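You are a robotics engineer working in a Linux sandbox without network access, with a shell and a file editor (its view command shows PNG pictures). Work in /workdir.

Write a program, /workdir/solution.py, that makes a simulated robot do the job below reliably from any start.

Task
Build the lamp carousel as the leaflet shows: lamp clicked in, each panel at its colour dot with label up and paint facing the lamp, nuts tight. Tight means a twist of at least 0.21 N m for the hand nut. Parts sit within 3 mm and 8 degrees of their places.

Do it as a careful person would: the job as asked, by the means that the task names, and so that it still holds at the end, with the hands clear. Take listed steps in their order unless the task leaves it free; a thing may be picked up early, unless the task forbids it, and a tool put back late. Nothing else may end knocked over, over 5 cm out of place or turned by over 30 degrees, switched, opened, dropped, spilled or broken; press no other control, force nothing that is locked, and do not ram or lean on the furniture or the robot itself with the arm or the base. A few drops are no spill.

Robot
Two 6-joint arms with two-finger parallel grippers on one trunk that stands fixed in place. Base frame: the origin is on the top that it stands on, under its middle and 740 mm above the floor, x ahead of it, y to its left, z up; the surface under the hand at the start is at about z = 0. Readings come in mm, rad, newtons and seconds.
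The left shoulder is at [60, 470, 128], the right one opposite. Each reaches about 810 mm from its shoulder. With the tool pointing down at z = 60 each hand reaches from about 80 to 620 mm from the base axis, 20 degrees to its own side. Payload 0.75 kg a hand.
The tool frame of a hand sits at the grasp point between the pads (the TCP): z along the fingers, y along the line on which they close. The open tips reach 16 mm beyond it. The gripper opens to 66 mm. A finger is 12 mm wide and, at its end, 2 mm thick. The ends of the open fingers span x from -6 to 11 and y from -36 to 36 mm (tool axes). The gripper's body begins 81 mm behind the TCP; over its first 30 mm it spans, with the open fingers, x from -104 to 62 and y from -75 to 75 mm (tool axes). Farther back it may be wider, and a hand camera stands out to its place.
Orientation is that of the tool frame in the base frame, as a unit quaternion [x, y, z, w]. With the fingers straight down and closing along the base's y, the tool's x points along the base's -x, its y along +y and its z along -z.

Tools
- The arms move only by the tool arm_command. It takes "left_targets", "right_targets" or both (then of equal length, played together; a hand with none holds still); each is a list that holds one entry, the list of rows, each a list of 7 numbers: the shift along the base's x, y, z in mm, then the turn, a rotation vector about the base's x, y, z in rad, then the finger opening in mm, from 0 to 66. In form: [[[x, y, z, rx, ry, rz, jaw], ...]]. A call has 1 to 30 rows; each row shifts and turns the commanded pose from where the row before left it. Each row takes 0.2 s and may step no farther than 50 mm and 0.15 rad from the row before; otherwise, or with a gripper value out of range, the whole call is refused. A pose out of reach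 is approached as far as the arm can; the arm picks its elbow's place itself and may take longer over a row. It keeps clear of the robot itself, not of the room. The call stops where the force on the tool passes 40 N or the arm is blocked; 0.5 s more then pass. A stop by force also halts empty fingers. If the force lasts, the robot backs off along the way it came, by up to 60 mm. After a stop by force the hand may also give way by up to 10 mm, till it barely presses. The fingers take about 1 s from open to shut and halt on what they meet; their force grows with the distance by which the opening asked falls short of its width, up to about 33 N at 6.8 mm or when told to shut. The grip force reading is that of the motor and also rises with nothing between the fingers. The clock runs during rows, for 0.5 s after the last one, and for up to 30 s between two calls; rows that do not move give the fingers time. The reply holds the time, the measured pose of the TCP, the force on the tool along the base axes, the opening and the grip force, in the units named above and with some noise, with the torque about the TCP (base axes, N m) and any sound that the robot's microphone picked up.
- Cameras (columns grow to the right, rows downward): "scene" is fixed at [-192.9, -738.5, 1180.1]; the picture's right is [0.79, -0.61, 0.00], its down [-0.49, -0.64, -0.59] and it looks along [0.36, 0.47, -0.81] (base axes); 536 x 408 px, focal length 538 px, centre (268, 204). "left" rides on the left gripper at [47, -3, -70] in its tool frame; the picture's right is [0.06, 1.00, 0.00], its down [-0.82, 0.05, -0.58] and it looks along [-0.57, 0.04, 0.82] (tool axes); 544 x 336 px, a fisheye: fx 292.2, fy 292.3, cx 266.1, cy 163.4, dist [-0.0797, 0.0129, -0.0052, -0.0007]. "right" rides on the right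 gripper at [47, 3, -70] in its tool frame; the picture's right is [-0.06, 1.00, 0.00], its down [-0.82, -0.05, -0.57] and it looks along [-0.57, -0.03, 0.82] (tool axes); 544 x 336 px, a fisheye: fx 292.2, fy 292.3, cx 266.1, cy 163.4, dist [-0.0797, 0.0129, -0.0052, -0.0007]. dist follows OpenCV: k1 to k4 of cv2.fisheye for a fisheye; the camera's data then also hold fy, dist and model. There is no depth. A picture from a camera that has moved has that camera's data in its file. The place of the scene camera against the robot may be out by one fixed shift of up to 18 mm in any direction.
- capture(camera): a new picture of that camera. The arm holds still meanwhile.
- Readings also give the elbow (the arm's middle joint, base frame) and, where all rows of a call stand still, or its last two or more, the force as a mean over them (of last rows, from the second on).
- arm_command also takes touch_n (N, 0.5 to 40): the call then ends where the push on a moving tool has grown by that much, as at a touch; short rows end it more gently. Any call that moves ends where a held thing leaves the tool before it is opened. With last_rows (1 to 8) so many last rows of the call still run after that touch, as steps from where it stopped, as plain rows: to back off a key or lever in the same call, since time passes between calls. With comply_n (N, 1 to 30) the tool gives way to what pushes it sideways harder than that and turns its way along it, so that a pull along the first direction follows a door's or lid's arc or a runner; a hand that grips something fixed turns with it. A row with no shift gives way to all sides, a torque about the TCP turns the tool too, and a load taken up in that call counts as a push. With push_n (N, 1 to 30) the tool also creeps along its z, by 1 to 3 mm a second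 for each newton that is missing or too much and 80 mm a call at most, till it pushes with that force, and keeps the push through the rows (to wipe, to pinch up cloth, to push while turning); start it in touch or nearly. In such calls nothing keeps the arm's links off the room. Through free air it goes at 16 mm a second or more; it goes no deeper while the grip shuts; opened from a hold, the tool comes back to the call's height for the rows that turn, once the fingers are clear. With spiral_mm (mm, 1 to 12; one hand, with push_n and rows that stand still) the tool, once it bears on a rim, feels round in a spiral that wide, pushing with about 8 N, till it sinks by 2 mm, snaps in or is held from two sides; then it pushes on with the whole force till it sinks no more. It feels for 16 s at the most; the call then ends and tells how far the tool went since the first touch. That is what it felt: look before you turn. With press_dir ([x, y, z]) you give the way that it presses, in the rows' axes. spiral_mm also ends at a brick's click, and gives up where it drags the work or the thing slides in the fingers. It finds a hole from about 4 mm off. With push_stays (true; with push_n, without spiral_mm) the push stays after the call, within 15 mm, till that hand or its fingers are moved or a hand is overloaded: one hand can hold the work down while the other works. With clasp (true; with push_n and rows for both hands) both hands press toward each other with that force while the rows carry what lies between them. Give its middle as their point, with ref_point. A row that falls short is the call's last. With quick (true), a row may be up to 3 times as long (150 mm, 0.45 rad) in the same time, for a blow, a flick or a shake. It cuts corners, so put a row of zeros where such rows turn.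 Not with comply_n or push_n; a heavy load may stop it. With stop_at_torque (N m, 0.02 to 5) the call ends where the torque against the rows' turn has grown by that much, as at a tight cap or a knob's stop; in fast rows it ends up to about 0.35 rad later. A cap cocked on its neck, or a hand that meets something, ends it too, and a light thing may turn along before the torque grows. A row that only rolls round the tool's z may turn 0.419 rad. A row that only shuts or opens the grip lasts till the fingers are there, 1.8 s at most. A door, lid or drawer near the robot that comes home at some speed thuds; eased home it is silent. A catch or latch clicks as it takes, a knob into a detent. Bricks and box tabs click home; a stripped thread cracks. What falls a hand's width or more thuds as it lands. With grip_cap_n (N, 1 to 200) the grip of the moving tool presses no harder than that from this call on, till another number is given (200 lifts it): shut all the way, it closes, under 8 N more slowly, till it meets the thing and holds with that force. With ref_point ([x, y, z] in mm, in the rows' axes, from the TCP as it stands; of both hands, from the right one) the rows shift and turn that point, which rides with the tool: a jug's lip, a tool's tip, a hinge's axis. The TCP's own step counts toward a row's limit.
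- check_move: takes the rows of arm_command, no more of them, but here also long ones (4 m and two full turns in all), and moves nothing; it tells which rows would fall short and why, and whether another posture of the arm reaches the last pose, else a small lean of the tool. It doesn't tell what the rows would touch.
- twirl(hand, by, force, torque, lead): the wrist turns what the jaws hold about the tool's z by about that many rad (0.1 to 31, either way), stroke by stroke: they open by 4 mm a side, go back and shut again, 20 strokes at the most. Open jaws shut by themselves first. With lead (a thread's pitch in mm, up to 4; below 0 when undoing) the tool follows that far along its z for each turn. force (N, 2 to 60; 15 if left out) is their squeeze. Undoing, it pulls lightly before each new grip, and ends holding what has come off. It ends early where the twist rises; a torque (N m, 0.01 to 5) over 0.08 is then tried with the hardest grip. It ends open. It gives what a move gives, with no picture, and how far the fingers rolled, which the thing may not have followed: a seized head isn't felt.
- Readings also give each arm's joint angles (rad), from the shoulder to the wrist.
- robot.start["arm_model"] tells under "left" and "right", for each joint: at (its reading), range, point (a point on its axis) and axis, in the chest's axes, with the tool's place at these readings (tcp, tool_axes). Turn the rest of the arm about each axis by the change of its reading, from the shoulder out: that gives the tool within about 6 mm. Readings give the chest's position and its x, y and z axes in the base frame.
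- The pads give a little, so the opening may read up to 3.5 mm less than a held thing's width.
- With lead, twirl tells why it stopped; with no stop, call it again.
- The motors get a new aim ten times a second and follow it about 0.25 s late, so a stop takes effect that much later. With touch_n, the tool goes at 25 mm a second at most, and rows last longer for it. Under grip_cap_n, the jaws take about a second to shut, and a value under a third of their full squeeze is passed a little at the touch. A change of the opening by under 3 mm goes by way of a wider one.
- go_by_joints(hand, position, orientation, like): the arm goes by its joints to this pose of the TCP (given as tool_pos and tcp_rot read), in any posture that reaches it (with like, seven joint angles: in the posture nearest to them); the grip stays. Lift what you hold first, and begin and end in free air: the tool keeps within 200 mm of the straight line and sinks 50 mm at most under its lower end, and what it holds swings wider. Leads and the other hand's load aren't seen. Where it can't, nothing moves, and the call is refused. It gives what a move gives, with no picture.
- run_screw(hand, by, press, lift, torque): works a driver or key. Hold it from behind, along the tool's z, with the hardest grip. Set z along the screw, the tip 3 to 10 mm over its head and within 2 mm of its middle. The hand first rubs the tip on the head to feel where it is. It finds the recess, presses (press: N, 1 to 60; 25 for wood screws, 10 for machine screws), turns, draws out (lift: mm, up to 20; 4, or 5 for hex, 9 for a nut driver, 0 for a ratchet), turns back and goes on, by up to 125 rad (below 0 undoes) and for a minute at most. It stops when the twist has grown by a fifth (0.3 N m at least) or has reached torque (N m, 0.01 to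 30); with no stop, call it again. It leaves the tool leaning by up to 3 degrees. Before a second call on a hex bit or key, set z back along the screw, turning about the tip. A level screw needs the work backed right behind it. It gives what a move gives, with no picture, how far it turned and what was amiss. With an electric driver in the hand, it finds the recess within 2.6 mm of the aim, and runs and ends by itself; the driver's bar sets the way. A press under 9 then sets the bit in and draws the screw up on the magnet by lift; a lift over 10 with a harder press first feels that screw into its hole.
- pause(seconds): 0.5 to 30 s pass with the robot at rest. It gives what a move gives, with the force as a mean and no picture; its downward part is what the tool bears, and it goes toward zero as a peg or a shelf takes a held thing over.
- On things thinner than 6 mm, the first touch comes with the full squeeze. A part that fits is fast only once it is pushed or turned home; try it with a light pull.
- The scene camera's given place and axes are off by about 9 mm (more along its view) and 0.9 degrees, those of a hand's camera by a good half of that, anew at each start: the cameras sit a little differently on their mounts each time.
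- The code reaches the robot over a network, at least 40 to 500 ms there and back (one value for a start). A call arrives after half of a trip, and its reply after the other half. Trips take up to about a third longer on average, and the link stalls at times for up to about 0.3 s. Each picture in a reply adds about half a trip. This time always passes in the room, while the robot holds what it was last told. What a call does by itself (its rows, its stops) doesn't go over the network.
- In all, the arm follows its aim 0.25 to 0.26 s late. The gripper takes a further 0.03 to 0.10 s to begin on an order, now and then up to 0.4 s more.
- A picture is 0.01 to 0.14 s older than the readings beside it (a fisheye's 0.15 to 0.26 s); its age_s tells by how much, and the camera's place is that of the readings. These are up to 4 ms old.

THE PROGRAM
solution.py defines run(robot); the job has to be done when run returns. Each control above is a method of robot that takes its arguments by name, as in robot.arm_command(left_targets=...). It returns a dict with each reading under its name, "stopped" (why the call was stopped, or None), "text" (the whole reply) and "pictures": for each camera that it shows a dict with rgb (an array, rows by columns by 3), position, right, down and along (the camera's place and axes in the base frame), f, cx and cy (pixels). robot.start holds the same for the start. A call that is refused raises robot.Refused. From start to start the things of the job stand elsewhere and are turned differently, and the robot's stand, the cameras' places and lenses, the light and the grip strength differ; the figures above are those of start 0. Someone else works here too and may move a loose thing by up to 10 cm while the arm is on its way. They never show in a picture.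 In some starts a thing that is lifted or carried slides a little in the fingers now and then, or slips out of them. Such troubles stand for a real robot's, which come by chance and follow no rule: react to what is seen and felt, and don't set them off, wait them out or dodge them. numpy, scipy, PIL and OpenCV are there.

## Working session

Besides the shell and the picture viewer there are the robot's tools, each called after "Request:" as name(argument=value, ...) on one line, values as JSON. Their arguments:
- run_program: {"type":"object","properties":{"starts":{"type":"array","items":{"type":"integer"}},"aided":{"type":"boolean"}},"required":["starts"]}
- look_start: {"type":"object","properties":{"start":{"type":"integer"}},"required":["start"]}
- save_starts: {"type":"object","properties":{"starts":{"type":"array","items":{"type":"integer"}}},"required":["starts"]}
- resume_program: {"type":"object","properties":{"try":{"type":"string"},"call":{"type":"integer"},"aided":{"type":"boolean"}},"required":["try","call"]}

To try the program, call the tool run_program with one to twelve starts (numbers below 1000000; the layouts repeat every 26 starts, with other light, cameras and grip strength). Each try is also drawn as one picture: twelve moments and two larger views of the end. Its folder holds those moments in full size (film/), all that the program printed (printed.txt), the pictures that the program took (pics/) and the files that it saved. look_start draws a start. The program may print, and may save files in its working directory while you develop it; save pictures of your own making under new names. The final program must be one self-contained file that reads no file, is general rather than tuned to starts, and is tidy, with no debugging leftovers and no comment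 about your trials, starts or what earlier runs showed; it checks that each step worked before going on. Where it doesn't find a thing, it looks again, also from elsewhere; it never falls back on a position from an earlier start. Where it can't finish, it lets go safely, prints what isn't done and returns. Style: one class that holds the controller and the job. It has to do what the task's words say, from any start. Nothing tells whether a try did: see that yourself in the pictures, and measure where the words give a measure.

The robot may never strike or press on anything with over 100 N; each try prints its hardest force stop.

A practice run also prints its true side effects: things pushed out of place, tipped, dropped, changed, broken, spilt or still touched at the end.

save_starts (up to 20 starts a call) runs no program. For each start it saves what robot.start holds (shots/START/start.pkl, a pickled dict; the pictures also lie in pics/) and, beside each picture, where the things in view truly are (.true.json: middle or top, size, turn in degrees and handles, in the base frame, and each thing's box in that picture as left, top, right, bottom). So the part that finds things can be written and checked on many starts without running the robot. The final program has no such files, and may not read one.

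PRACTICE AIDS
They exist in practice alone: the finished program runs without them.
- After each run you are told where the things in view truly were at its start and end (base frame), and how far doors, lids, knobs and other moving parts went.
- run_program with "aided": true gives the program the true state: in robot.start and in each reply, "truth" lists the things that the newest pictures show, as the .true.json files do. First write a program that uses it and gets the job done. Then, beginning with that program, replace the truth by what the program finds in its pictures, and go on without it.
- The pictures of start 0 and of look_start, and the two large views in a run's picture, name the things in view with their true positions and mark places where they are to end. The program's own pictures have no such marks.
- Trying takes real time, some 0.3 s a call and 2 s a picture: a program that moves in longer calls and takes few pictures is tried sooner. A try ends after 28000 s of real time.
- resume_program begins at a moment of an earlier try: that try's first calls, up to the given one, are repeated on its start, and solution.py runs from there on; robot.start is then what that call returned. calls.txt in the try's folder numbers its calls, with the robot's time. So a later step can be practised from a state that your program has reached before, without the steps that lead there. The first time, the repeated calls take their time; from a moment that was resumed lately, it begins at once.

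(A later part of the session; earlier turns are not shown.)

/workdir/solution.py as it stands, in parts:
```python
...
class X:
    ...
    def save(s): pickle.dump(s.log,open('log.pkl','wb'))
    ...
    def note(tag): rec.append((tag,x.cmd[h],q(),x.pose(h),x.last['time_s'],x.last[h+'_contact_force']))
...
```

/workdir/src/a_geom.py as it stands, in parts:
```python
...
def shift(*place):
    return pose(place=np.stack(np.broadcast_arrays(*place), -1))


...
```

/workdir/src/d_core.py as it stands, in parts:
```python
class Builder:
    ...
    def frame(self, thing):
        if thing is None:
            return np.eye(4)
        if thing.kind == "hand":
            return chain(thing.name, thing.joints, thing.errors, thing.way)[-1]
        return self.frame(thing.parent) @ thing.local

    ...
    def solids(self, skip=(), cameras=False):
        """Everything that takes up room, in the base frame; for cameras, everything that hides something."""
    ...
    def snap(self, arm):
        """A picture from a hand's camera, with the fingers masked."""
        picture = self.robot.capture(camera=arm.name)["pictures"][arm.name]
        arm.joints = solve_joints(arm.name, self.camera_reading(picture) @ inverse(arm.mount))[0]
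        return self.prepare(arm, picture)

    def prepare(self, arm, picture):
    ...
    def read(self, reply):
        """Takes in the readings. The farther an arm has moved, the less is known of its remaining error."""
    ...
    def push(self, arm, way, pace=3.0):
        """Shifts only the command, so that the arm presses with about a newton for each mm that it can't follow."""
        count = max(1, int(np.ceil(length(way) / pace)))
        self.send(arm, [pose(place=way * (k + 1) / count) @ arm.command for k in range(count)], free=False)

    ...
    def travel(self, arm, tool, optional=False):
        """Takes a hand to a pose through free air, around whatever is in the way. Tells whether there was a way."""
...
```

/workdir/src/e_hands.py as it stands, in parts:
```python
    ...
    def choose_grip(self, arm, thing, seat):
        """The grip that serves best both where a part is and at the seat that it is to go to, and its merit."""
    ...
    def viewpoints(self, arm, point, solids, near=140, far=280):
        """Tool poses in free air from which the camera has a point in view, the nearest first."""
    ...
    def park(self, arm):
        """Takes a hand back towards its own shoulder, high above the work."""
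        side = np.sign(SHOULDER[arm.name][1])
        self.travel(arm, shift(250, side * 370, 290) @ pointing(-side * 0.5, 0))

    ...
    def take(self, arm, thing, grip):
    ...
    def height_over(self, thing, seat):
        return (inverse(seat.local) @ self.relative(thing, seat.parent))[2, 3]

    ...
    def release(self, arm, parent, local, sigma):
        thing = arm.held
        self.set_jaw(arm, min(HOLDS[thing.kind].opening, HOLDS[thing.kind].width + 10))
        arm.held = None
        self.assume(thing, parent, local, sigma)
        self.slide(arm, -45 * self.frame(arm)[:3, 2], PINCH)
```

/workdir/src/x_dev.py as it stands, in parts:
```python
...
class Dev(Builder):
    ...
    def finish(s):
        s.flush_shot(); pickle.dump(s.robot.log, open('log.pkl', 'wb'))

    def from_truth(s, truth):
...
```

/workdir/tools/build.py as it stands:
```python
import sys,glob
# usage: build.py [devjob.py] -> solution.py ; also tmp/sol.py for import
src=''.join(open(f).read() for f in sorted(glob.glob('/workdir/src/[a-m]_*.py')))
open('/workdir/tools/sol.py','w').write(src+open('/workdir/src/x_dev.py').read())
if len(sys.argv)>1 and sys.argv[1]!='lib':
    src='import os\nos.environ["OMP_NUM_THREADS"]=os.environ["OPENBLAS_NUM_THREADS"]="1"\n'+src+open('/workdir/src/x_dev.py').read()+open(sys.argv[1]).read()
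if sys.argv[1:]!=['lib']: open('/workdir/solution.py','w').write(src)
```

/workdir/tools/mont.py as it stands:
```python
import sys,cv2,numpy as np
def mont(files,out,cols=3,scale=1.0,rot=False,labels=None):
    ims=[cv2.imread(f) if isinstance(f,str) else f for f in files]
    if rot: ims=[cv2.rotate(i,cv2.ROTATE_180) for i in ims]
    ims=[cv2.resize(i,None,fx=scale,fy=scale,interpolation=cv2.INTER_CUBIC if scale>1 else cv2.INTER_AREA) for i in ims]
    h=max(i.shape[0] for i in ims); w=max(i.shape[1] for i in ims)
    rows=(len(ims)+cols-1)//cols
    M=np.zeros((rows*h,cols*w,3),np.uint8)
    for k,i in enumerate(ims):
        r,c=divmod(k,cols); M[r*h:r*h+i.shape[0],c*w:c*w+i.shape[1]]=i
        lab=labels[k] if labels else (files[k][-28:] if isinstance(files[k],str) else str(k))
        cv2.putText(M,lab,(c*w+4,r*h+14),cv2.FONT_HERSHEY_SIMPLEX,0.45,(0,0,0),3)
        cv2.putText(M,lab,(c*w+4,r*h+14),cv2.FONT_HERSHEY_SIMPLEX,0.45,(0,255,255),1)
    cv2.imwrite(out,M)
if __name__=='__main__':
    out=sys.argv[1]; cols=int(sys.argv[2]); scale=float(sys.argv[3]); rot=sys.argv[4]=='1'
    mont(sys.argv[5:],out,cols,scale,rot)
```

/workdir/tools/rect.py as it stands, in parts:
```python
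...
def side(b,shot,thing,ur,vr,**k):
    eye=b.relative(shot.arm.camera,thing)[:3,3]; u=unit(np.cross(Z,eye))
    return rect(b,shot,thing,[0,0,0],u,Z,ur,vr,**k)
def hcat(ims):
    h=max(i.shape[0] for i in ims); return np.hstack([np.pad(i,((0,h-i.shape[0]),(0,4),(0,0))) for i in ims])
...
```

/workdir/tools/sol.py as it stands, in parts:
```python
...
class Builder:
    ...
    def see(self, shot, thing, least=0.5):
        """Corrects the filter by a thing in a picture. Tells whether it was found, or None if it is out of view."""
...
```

```bash
cd /workdir && cat > tmp/job.py <<'E'

def seat(parent, local, *gates):
    return Record(parent=parent, local=local, gates=gates)

def run(robot):
    b = Dev(robot)
    try:
        b.from_truth(robot.start['truth'])
        for a in b.arms.values():
            s = b.prepare(a, robot.start['pictures'][a.name]); b.see(s, b.base)
        L, R = b.left, b.right
        b.park(L)
        for a in (L, R):
            for k in range(2):
                tools = b.viewpoints(a, b.frame(b.base)[:3, 3], b.solids((a,)), 260, 330)
                b.travel(a, tools[b.rng.integers(len(tools))]); s = b.snap(a); b.see(s, b.base)
            b.park(a)
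        st = seat(b.base, shift(0, 0, 14), 12)
        grip, m = b.choose_grip(R, b.lamp, st); b.note('grip', m, grip)
        b.take(R, b.lamp, grip)
        s = b.snap(R); b.see(s, b.lamp_rack); b.see(s, b.lamp)
        b.save('held')
        local = b.put(R, st)
        for a in (R, L): s = b.snap(a); b.see(s, b.base); b.see(s, b.lamp)
        b.save('low')
        for k in range(8):
            b.push(R, -2.5 * Z); b.note('push', b.height_over(b.lamp, st), b.reply['right_contact_force'], b.reply['text'][-200:] if 'click' in b.reply['text'] else '')
        for a in (R, L): s = b.snap(a); b.see(s, b.base); b.see(s, b.lamp)
        b.push(R, 15 * Z)
        b.release(R, b.base, local, (0.3, 0.3, 3, 0.01, 0.01, 1e-4))
        for a in (R, L): s = b.snap(a); b.see(s, b.base); b.see(s, b.lamp)
        b.save('lamp')
    except Exception:
        b.note(traceback.format_exc()); print(traceback.format_exc()[-600:])
    b.finish()
E
python3 tools/build.py tmp/job.py && python3 -c "import ast;ast.parse(open('solution.py').read())"
```

```text
(no output)
```

Request:
run_program(starts=[10], aided=true)

```text
start 10: the program ran to its end; ended at 95 s after 55 calls; force stops 0; side effects: none; picture: runs/012_start10/film.png
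truly, at the start (base frame, mm): carousel base middle [285.0, 0.0, 77.0], turned -90.0 degrees; red exposure panel middle [210.0, 282.0, 68.0], turned -68.0 degrees; yellow exposure panel middle [116.0, 311.0, 68.0], turned -68.0 degrees; blue exposure panel middle [162.0, 196.0, 68.0], turned -68.0 degrees; orange exposure panel middle [233.0, 225.0, 68.0], turned -68.0 degrees; green exposure panel middle [143.0, 255.0, 68.0], turned -68.0 degrees; purple exposure panel middle [186.0, 339.0, 68.0], turned -68.0 degrees; narrow filter tube middle [458.0, -107.0, 57.0], turned -32.0 degrees; wide filter tube middle [278.0, -231.0, 57.0], turned 157.0 degrees; filter lid middle [297.0, -370.0, 9.0], turned -53.0 degrees; spacer tube middle [423.0, -257.0, 67.0], turned -111.0 degrees; spacer tube middle [404.0, -306.0, 67.0], turned -111.0 degrees; spacer tube middle [386.0, -354.0, 67.0], turned -111.0 degrees; top ring middle [435.0, 285.0, 17.0], turned -89.0 degrees; xenon lamp middle [441.0, -208.0, 69.0], turned -111.0 degrees; hand nut middle [257.0, -155.0, 8.0], turned -57.0 degrees
truly, at the end (base frame, mm): carousel base middle [285.0, 0.0, 77.0], turned -90.0 degrees; red exposure panel middle [210.0, 282.0, 68.0], turned -68.0 degrees; yellow exposure panel middle [116.0, 311.0, 68.0], turned -68.0 degrees; blue exposure panel middle [162.0, 196.0, 68.0], turned -68.0 degrees; orange exposure panel middle [233.0, 225.0, 68.0], turned -68.0 degrees; green exposure panel middle [143.0, 255.0, 68.0], turned -68.0 degrees; purple exposure panel middle [186.0, 339.0, 68.0], turned -68.0 degrees; narrow filter tube middle [458.0, -107.0, 57.0], turned -32.0 degrees; wide filter tube middle [278.0, -231.0, 57.0], turned 157.0 degrees; filter lid middle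 [297.0, -370.0, 9.0], turned -53.0 degrees; spacer tube middle [423.0, -257.0, 67.0], turned -111.0 degrees; spacer tube middle [404.0, -306.0, 67.0], turned -111.0 degrees; spacer tube middle [386.0, -354.0, 67.0], turned -111.0 degrees; top ring middle [435.0, 285.0, 17.0], turned -89.0 degrees; xenon lamp middle [285.0, 0.0, 79.0], turned -91.0 degrees; hand nut middle [257.0, -155.0, 8.0], turned -57.0 degrees
```

```bash
cd /workdir && cat runs/012_start10/dev.txt | cut -c1-200
```

```text
[0 0s cpu2]   l sees base n302 sh0.88 sur4.0 [ 6.8 -5.2  5.2] [-0.2 -1.6  2.4] sg [13.4 13.6  5.4] [1.8 1.7 2.2]
[0 0s cpu2]   r no view of base
[1 5s cpu2] travel l [250. 370. 290.] q [-0.48 -0.46  1.75 -0.    1.82 -0.01] miss [  0.7   1.  -13.8] [ 1.3 -1.2  0.1] 
[2 9s cpu2] travel l [250. 124. 142.] q [-1.07 -0.02  1.89 -0.01  1.    0.07] miss [ 7.  -4.2  0.9] [0.7 0.6 0.7] 
[3 9s cpu3]   l sees base n312 sh0.78 sur3.4 [-0.2 -0.3  0.2] [ 0.4 -0.4 -0.5] sg [2.4 2.4 2.3] [0.4 0.4 0.4]
[4 15s cpu3] travel l [265.  16. 185.] q [-1.14  0.49  1.   -0.02  1.61 -1.86] miss [2.1 0.6 0.7] [ 1.1 -2.7 -0.5] 
[5 15s cpu3]   l sees base n288 sh0.88 sur2.0 [-0.2  0.8 -0.1] [-0.2  0.1  0. ] sg [1.9 1.9 1.3] [0.3 0.3 0.3]
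[6 19s cpu3] travel l [250. 370. 290.] q [-0.48 -0.45  1.77 -0.    1.81 -0.02] miss [-0.5 -1.3 -3.6] [ 1.7  0.3 -1. ] 
[7 25s cpu4] travel r [206. -74. 151.] q [ 1.29 -0.06  1.96 -0.22  0.76  0.46] miss [-1.4 -2.  -6.2] [-0.5 -1.   0.2] 
[8 25s cpu4]   r sees base n322 sh0.80 sur5.0 [-5.8  4.1  6.2] [ 2.   2.1 -3.1] sg [ 9.5 12.   8.3] [1.9 1.8 1.8]
[9 33s cpu5] travel r [ 362. -120.  178.] q [ 0.71  0.4   1.2   0.38  1.61 -1.69] miss [0.7 0.8 0.3] [-1.4 -1.   0.7] 
[10 33s cpu6]   r sees base n338 sh0.78 sur9.0 [2.1 4.6 2.7] [ 1.3 -0.5 -0.2] sg [3.  3.  3.3] [0.7 0.4 0.5]
[11 39s cpu6] travel r [ 250. -370.  290.] q [ 0.48 -0.47  1.79  0.03  1.77  0.01] miss [-2.7 -1.6 -4. ] [ 0.5 -1.4 -0.4] 
[11 39s cpu6] grip 0.9798716953068363 [[ -0.5   -0.87   0.07   0.29]
 [ -0.86   0.5    0.12   0.51]
 [ -0.14   0.    -0.99 111.18]
 [  0.     0.     0.     1.  ]]
[12 41s cpu6] jaw r 34.0 -> 34.0 0.1
[13 44s cpu6] travel r [ 437. -212.  162.] q [ 0.6   0.23  1.49  0.05  1.25 -0.05] miss [2.4 4.1 1.9] [ 0.1 -0.3 -0.1] 
[14 44s cpu6]   r sees lamp rack n28 sh0.96 sur2.8 [-0.4 -4.4  0.7] [-0.1 -0.   0.4] sg [3.  3.1 1.4] [0.3 0.3 1.1]
[14 44s cpu6]   r sees lamp n92 sh0.66 sur1.7 [ 0.3 -0.1 -0.6] [0.6 0.1 0.1] sg [0.5 0.6 0.7] [0.9 0.9 0.3]
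[15 46s cpu6] slide r [ 1.6 -6.9  2.3] miss [ 0.5 -0.1  0. ]
[16 46s cpu7]   r sees lamp rack n26 sh0.96 sur1.3 [ 0.2 -0.4  0.6] [ 0.  -0.  -0.1] sg [1.6 2.  0.7] [0.4 0.3 0.3]
[16 46s cpu7]   r sees lamp n93 sh0.64 sur0.7 [ 0.   0.2 -0.3] [0.  0.1 0. ] sg [0.3 0.4 0.5] [0.2 0.2 0.2]
[17 48s cpu7] slide r [  4.7   4.2 -44.2] miss [-3.1 -2.6 -4.5]
[18 50s cpu7] slide r [3.1 2.6 4.5] miss [ 1.4  0.7 -0.7]
[19 51s cpu7] slide r [-1.4 -0.7  0.7] miss [0.4 0.  0.8]
[20 52s cpu7] jaw r 0.0 -> 12.5 30.1
[21 54s cpu7] slide r [ 0.  0. 20.] miss [ 0.4 -0.1 -0.7]
[22 54s cpu7]   r sees lamp rack n24 sh1.00 sur0.9 [-0.3 -0.3  1. ] [ 0.1 -0.1 -0. ] sg [0.9 0.9 1.4] [0.3 0.3 0.3]
[22 54s cpu7]   r sees lamp n87 sh0.66 sur2.1 [-0.4  0.1 -1. ] [0.1 0.1 0. ] sg [0.9 1.  0.7] [0.5 0.4 0.5]
[22 54s cpu7] CHECKPOINT held
[23 59s cpu8] travel r [285.   2. 149.] q [1.13 0.48 1.14 0.01 1.36 0.12] miss [1.2 1.  0.3] [ 0.  -0.3  0.1] 
[24 59s cpu8]   r sees base n178 sh0.91 sur0.7 [ 0.1 -0.8  0.2] [-0.1  0.   0.1] sg [1.3 1.4 1.2] [0.3 0.3 0.3]
[24 59s cpu8]   r sees lamp n90 sh0.49 sur1.2 [ 0.1 -0.  -0.1] [-0.  -0.1  0. ] sg [0.2 0.2 0.4] [0.2 0.1 0.5]
[25 66s cpu9] travel l [374.  88. 103.] q [-0.55  0.56  1.5  -1.01  1.34  1.94] miss [ 5.8 -2.4  3.4] [ 1.7  1.1 -2. ] 
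[26 66s cpu9]   r sees base n178 sh0.93 sur1.2 [0.2 0.1 0.1] [ 0.  0. -0.] sg [0.2 0.3 0.3] [0.1 0.1 0.1]
[26 66s cpu9]   r sees lamp n90 sh0.57 sur1.5 [ 0.2  0.  -0.1] [ 0.  -0.1  0. ] sg [0.2 0.2 0.4] [0.2 0.1 0.5]
[27 66s cpu9]   l sees base n292 sh0.76 sur8.9 [-2.1  2.8 -3.9] [ 1. -0. -0.] sg [2.3 1.6 1.8] [0.4 0.4 0.4]
[27 66s cpu9]   l sees lamp n101 sh0.60 sur2.0 [-0.1  0.3 -0. ] [-0.1 -0.  -0. ] sg [0.2 0.3 0.4] [0.2 0.2 0.5]
[28 68s cpu10] slide r [ 0.9 -1.3 -3.8] miss [-2.1 -1.7 -2.7]
[29 70s cpu10] slide r [2.1 1.7 2.7] miss [-0.9  0.5  1.3]
[30 71s cpu10] slide r [ 0.9 -0.5 -1.3] miss [-0.2  0.2  1.2]
[31 72s cpu10] slide r [ 0.2 -0.2 -1.2] miss [ 0.1  0.3 -1. ]
[32 74s cpu10] slide r [-0.1 -0.3  1. ] miss [0.2 0.4 0.5]
[33 74s cpu10]   r sees base n177 sh0.93 sur0.3 [ 0.1 -0.1  0.1] [-0.1  0.  -0. ] sg [0.8 0.6 0.4] [0.2 0.2 0.1]
[33 74s cpu10]   r sees lamp n90 sh0.59 sur3.3 [ 0.2 -0.1 -0.1] [-0.  -0.1  0. ] sg [0.2 0.2 0.2] [0.1 0.1 0.5]
[34 74s cpu10]   l sees base n288 sh0.79 sur0.6 [ 0.  -0.1 -0.1] [ 0. -0.  0.] sg [0.3 0.3 0.2] [0.1 0.1 0.1]
[34 74s cpu10]   l sees lamp n101 sh0.53 sur0.6 [-0.   0.1 -0.2] [-0. -0.  0.] sg [0.2 0.2 0.3] [0.2 0.1 0.5]
[35 76s cpu10] slide r [ -0.3  -0.1 -10.3] miss [-0.1 -0.2  0.1]
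[35 76s cpu10] lower 7 [-0.07 -0.2   7.08  0.22 -0.37 -0.24] [0.8, 2.2, 0.6]
[36 78s cpu10] slide r [ 0.1  0.2 -7.1] miss [0.1 0.4 1.9]
[36 78s cpu10] lower 0 [ 0.14  0.51  1.86  0.53 -0.45 -0.13] [0.7, 2.4, 6.0]
[37 79s cpu10] slide r [-0.1 -0.4 -1.9] miss [0.1 0.4 1.9]
[37 79s cpu10] lower 0 [ 0.14  0.51  1.86  0.53 -0.45 -0.13] [-0.7, 0.2, 6.4]
[38 80s cpu10] slide r [-0.1 -0.4 -1.9] miss [0.1 0.4 1.9]
[38 80s cpu10] lower 0 [ 0.14  0.51  1.86  0.53 -0.45 -0.13] [-0.4, 0.5, 5.8]
[39 80s cpu11]   r sees base n157 sh0.93 sur1.6 [ 0.2 -0.4 -0.6] [-0.1  0.   0. ] sg [0.6 0.7 0.6] [0.2 0.1 0.1]
[39 80s cpu11]   r sees lamp n80 sh0.63 sur3.1 [ 0.1 -0.1 -0. ] [ 0.  -0.1 -0. ] sg [0.1 0.2 0.2] [0.1 0.1 0.5]
[40 80s cpu11]   l sees base n270 sh0.80 sur1.0 [ 0.1 -0.2  0.1] [ 0.  0. -0.] sg [0.2 0.2 0.2] [0.1 0.1 0.1]
[40 80s cpu11]   l sees lamp n79 sh0.71 sur0.6 [ 0.1 -0.1  0.1] [-0. -0.  0.] sg [0.2 0.2 0.3] [0.2 0.1 0.5]
[40 80s cpu11] CHECKPOINT low
[41 82s cpu11] push 2.478910037347891 [-0.7, 1.0, 8.5] 
[42 83s cpu11] push 2.4604882725812445 [-0.7, -1.6, 10.3] 
[43 84s cpu11] push 2.443223125195267 [-2.3, -1.8, 12.4] 
[44 85s cpu11] push 2.3290763905700658 [-0.7, -2.7, 13.2] 
[45 86s cpu11] push 2.319330437269283 [-2.5, -3.6, 13.6] 
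[46 87s cpu11] push 1.2195489264923332 [-3.2, -4.2, 14.1] 
[47 88s cpu11] push 0.6955577215989006 [-3.0, -6.7, 15.0] 
[48 89s cpu11] push -1.3297208162686207 [-2.0, -3.4, 15.7] 
[49 89s cpu12]   r sees base n170 sh0.91 sur0.3 [-0.  -0.1  0.2] [-0. -0. -0.] sg [0.5 0.5 0.5] [0.1 0.1 0.1]
[49 89s cpu12]   r sees lamp n78 sh0.44 sur4.0 [-0.1 -0.1 -0.2] [0. 0. 0.] sg [0.1 0.2 0.2] [0.1 0.1 0.5]
[50 89s cpu12]   l sees base n268 sh0.80 sur0.4 [-0.1 -0.1 -0.1] [ 0.  0. -0.] sg [0.3 0.3 0.3] [0.1 0.1 0.1]
[50 89s cpu12]   l sees lamp n81 sh0.74 sur9.5 [ 0.4 -0.3 -0.3] [-0.1 -0.1  0. ] sg [0.2 0.2 0.3] [0.2 0.1 0.5]
[52 93s cpu12] jaw r 24.0 -> 23.5 0.1
[53 94s cpu12] slide r [-3.6 -5.5 44.5] miss [ 1.   1.8 -0.4]
[54 94s cpu12]   r sees base n205 sh0.89 sur3.6 [ 0.1 -0.4 -1.3] [-0.3  0.1  0. ] sg [0.8 0.8 0.9] [0.2 0.2 0.2]
[54 94s cpu12]   r sees lamp n93 sh0.74 sur1.9 [-0.1  0.1 -2.8] [ 0.5 -0.1 -0. ] sg [0.3 0.3 3. ] [0.6 0.6 0.1]
[55 94s cpu12]   l sees base n270 sh0.80 sur0.6 [-0.1  0.1 -0.1] [ 0.  0. -0.] sg [0.2 0.2 0.2] [0.1 0.1 0.1]
[55 94s cpu13]   l sees lamp n88 sh0.83 sur6.2 [-0.1  0.   0.8] [-0.1 -0.3  0. ] sg [0.2 0.3 0.8] [0.3 0.2 0.1]
[55 94s cpu13] CHECKPOINT lamp
```

```bash
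cd /workdir && ls runs/012_start10/ov; python3 tools/mont.py tmp/m.png 3 0.55 0 $(ls runs/012_start10/ov/*.jpg | tail -15)
```

```text
0000.jpg
0003.jpg
0005.jpg
0008.jpg
0010.jpg
0014.jpg
0016.jpg
0022.jpg
0024.jpg
0026.jpg
0027.jpg
0033.jpg
0034.jpg
0039.jpg
0040.jpg
0049.jpg
0050.jpg
0054.jpg
0055.jpg
```

View /workdir/tmp/m.png

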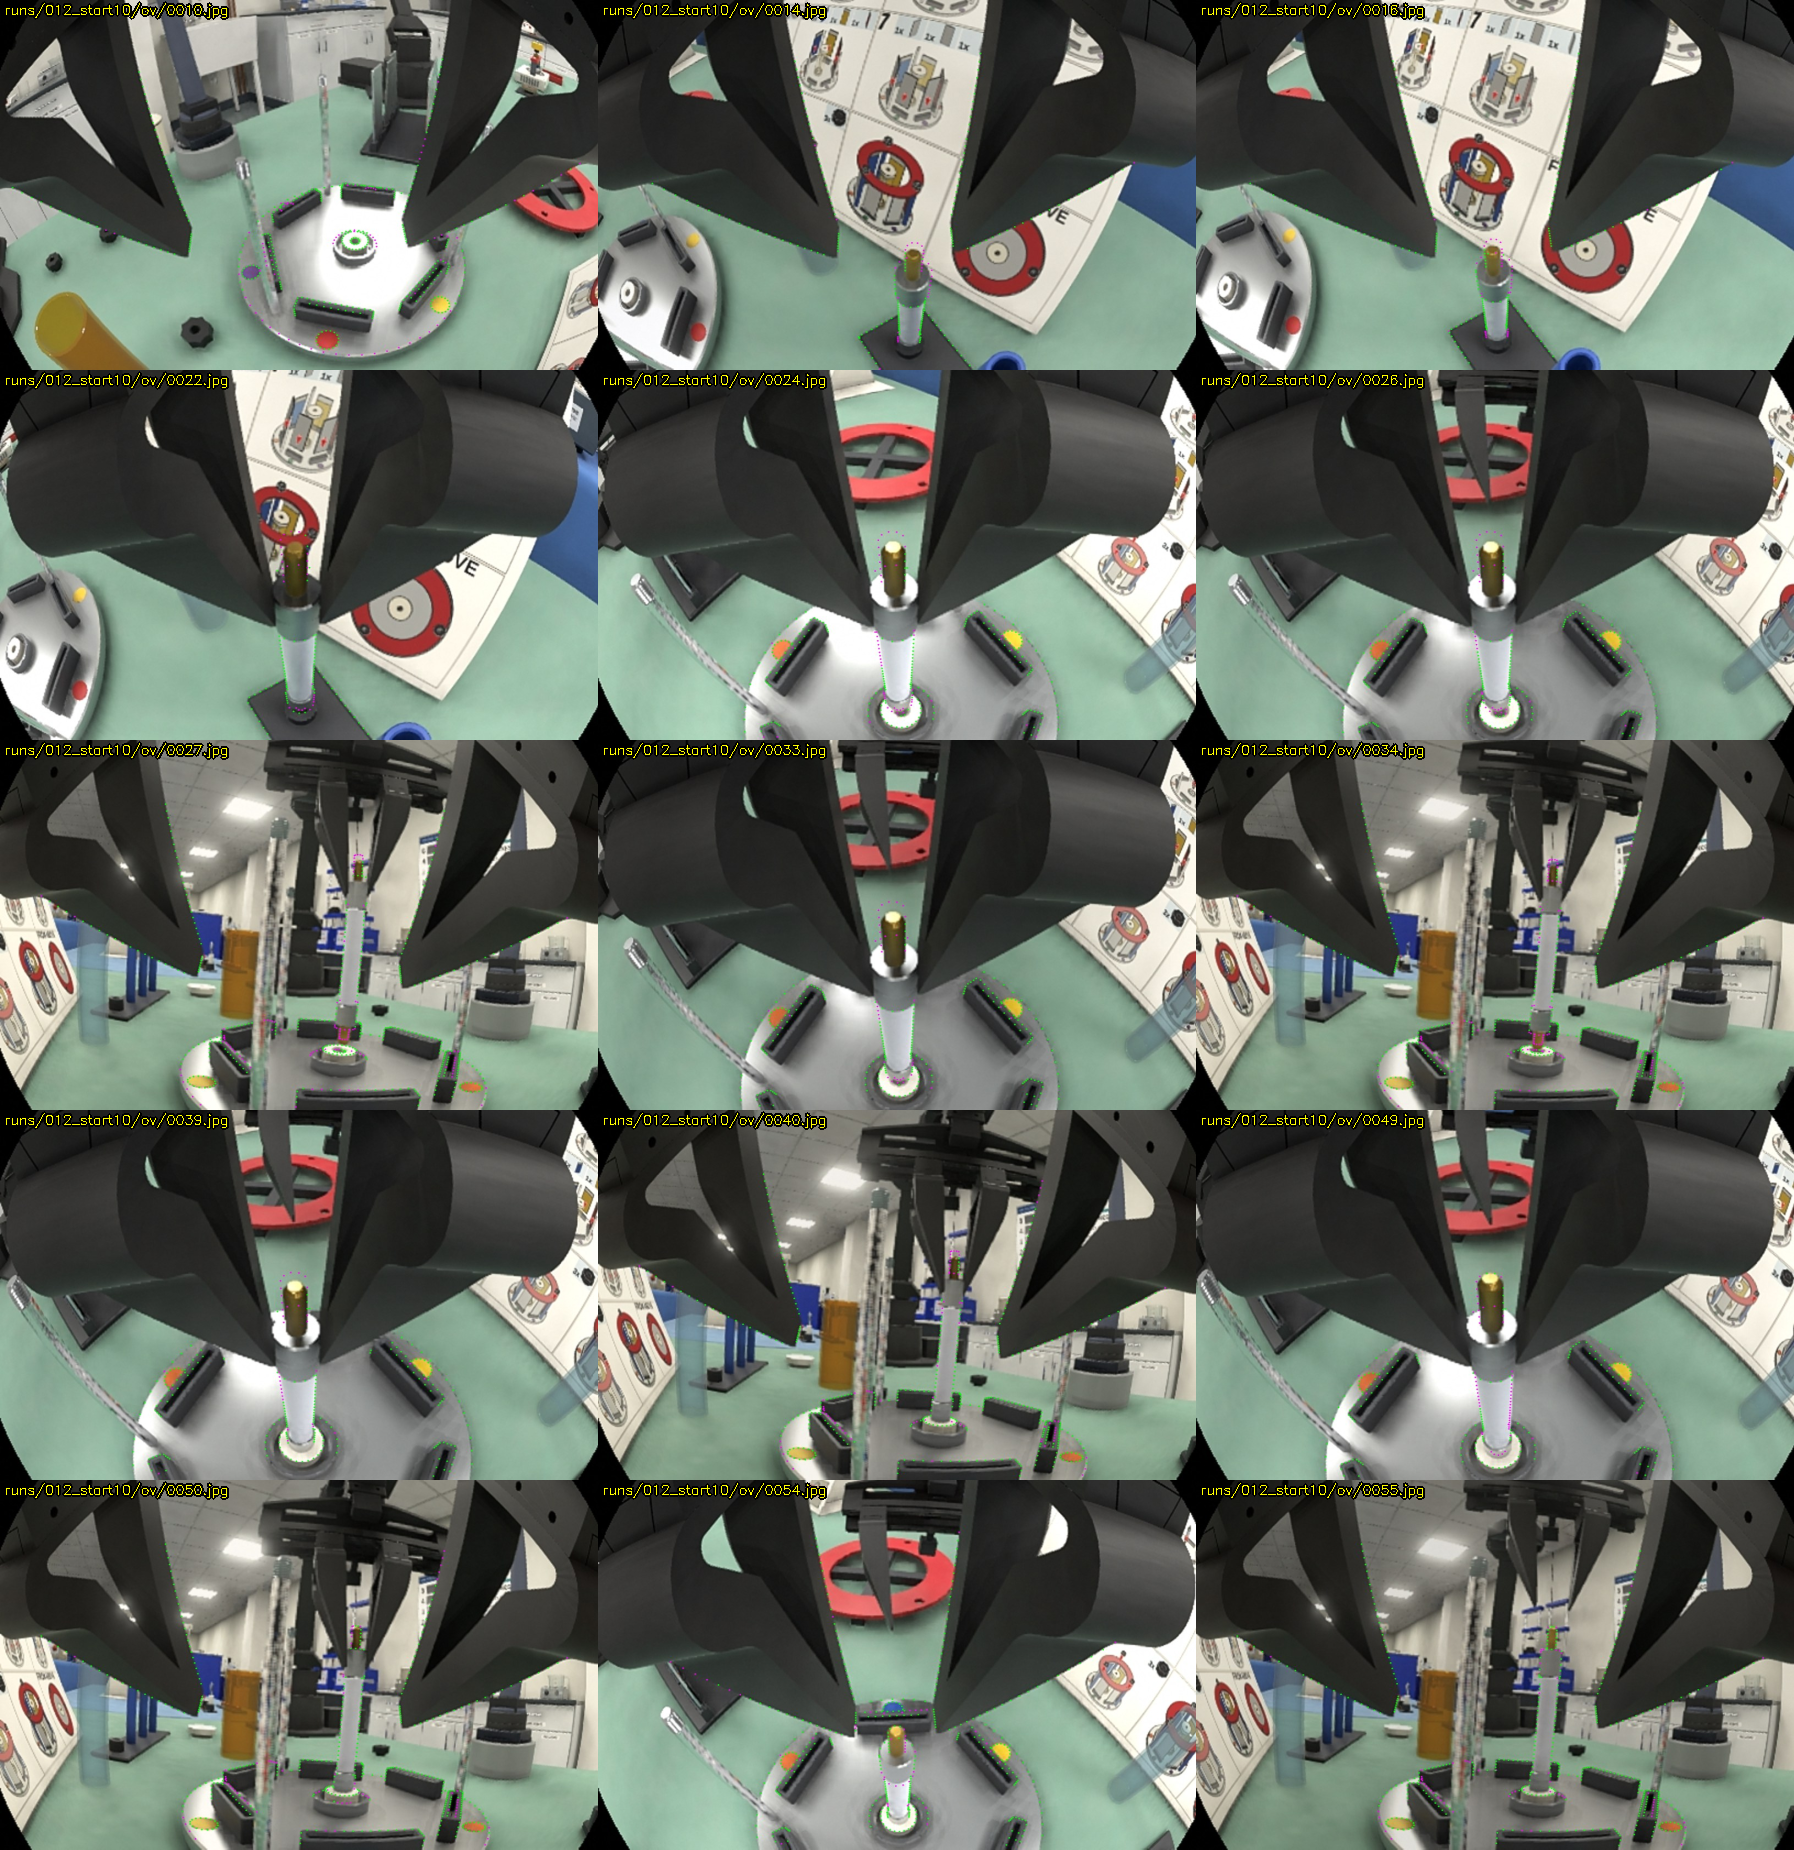

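```bash
cd /workdir && cat > tools/st.py <<'E'
import os; os.environ['OMP_NUM_THREADS']='1'
from rect import *
from mont import mont
Dev.files=False
def load(run,n,see=()):
    st,name,pic=pickle.load(open(f'/workdir/runs/{run}/st/{n:04d}.pkl','rb'))
    b=Dev.__new__(Dev); b.__dict__.update(st); b.out=None; b.shot=None; b.robot=Record(n=n,t=0)
    s=b.prepare(b.arms[name],pic)
    for t in see: b.see(s,eval('b.'+t))
    return b,s
def log(run): return pickle.load(open(f'/workdir/runs/{run}/log.pkl','rb'))
E
cat > tmp/a.py <<'E'
import sys; sys.path.insert(0,'tools')
from st import *
L=log('012_start10')
for n,name,k,r in L[34:48]:
    if name!='capture': print(n,[ (a,b) for a,b in r.items() if not a.startswith(('left','right','chest','text','truth','time'))])
print(L[35][3]['text'])
r=[]
for n in (27,34,55):
    b,s=load('012_start10',n,['base','lamp']); r.append(side(b,s,b.lamp,(-24,24),(-22,132),sc=7))
b,s=load('012_start10',55,['base','lamp']); r.append(side(b,s,b.base,(-30,30),(-5,149),sc=7))
cv2.imwrite('tmp/m.png',hcat(r))
E
python3 tools/build.py lib; python3 tmp/a.py
```

```text
35 [('stopped', None)]
36 [('stopped', None), ('heard', 'snap')]
37 [('stopped', None)]
38 [('stopped', None)]
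41 [('stopped', None)]
42 [('stopped', None)]
43 [('stopped', None)]
44 [('stopped', None)]
45 [('stopped', None)]
46 [('stopped', None)]
47 [('stopped', None)]
48 [('stopped', None)]
time_s: 77.5
left_tool_pos: [371.3, 85.0, 96.8]
left_tcp_rot: [0.768, 0.437, -0.421, 0.203]
left_contact_force: [-1.6, 0.7, 0.9]
left_torque: [0.04, -0.02, 0.02]
left_width: 66.0
left_gripper_force: 0.1
left_joint angles: [0.552, 0.564, 0.0, 1.496, 1.011, 1.344, -1.943]
left_elbow: [238.3, 358.1, 349.4]
right_tool_pos: [282.2, 3.7, 135.7]
right_tcp_rot: [-0.48, 0.873, 0.055, 0.064]
right_contact_force: [0.7, 2.4, 6.0]
right_torque: [-0.13, 0.11, -0.06]
right_width: 12.5
right_gripper_force: 30.6
right_joint angles: [1.127, 0.482, 0.0, 1.201, 0.016, 1.292, 0.119]
right_elbow: [142.1, -297.9, 366.8]
right joints allow a turn about the tool's z of: [2.793, -3.142]
chest position: [0.0, -0.2, 128.1]
chest axes: [[1.0, 0.0, 0.0001], [0.0, 1.0, 0.0], [-0.0001, 0.0, 1.0]]
heard: snap
[27 0s cpu1]   l sees base n292 sh0.76 sur8.9 [-2.1  2.8 -3.9] [ 1. -0. -0.] sg [2.3 1.6 1.8] [0.4 0.4 0.4]
[27 0s cpu1]   l sees lamp n101 sh0.60 sur2.0 [-0.1  0.3 -0. ] [-0.1 -0.  -0. ] sg [0.2 0.3 0.4] [0.2 0.2 0.5]
[34 0s cpu2]   l sees base n288 sh0.79 sur0.6 [ 0.  -0.1 -0.1] [ 0. -0.  0.] sg [0.3 0.3 0.2] [0.1 0.1 0.1]
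[34 0s cpu2]   l sees lamp n101 sh0.53 sur0.6 [-0.   0.1 -0.2] [-0. -0.  0.] sg [0.2 0.2 0.3] [0.2 0.1 0.5]
[55 0s cpu2]   l sees base n270 sh0.80 sur0.6 [-0.1  0.1 -0.1] [ 0.  0. -0.] sg [0.2 0.2 0.2] [0.1 0.1 0.1]
[55 0s cpu2]   l sees lamp n88 sh0.83 sur6.2 [-0.1  0.   0.8] [-0.1 -0.3  0. ] sg [0.2 0.3 0.8] [0.3 0.2 0.1]
[55 0s cpu2]   l sees base n270 sh0.80 sur0.6 [-0.1  0.1 -0.1] [ 0.  0. -0.] sg [0.2 0.2 0.2] [0.1 0.1 0.1]
[55 0s cpu2]   l sees lamp n88 sh0.83 sur6.2 [-0.1  0.   0.8] [-0.1 -0.3  0. ] sg [0.2 0.3 0.8] [0.3 0.2 0.1]
```

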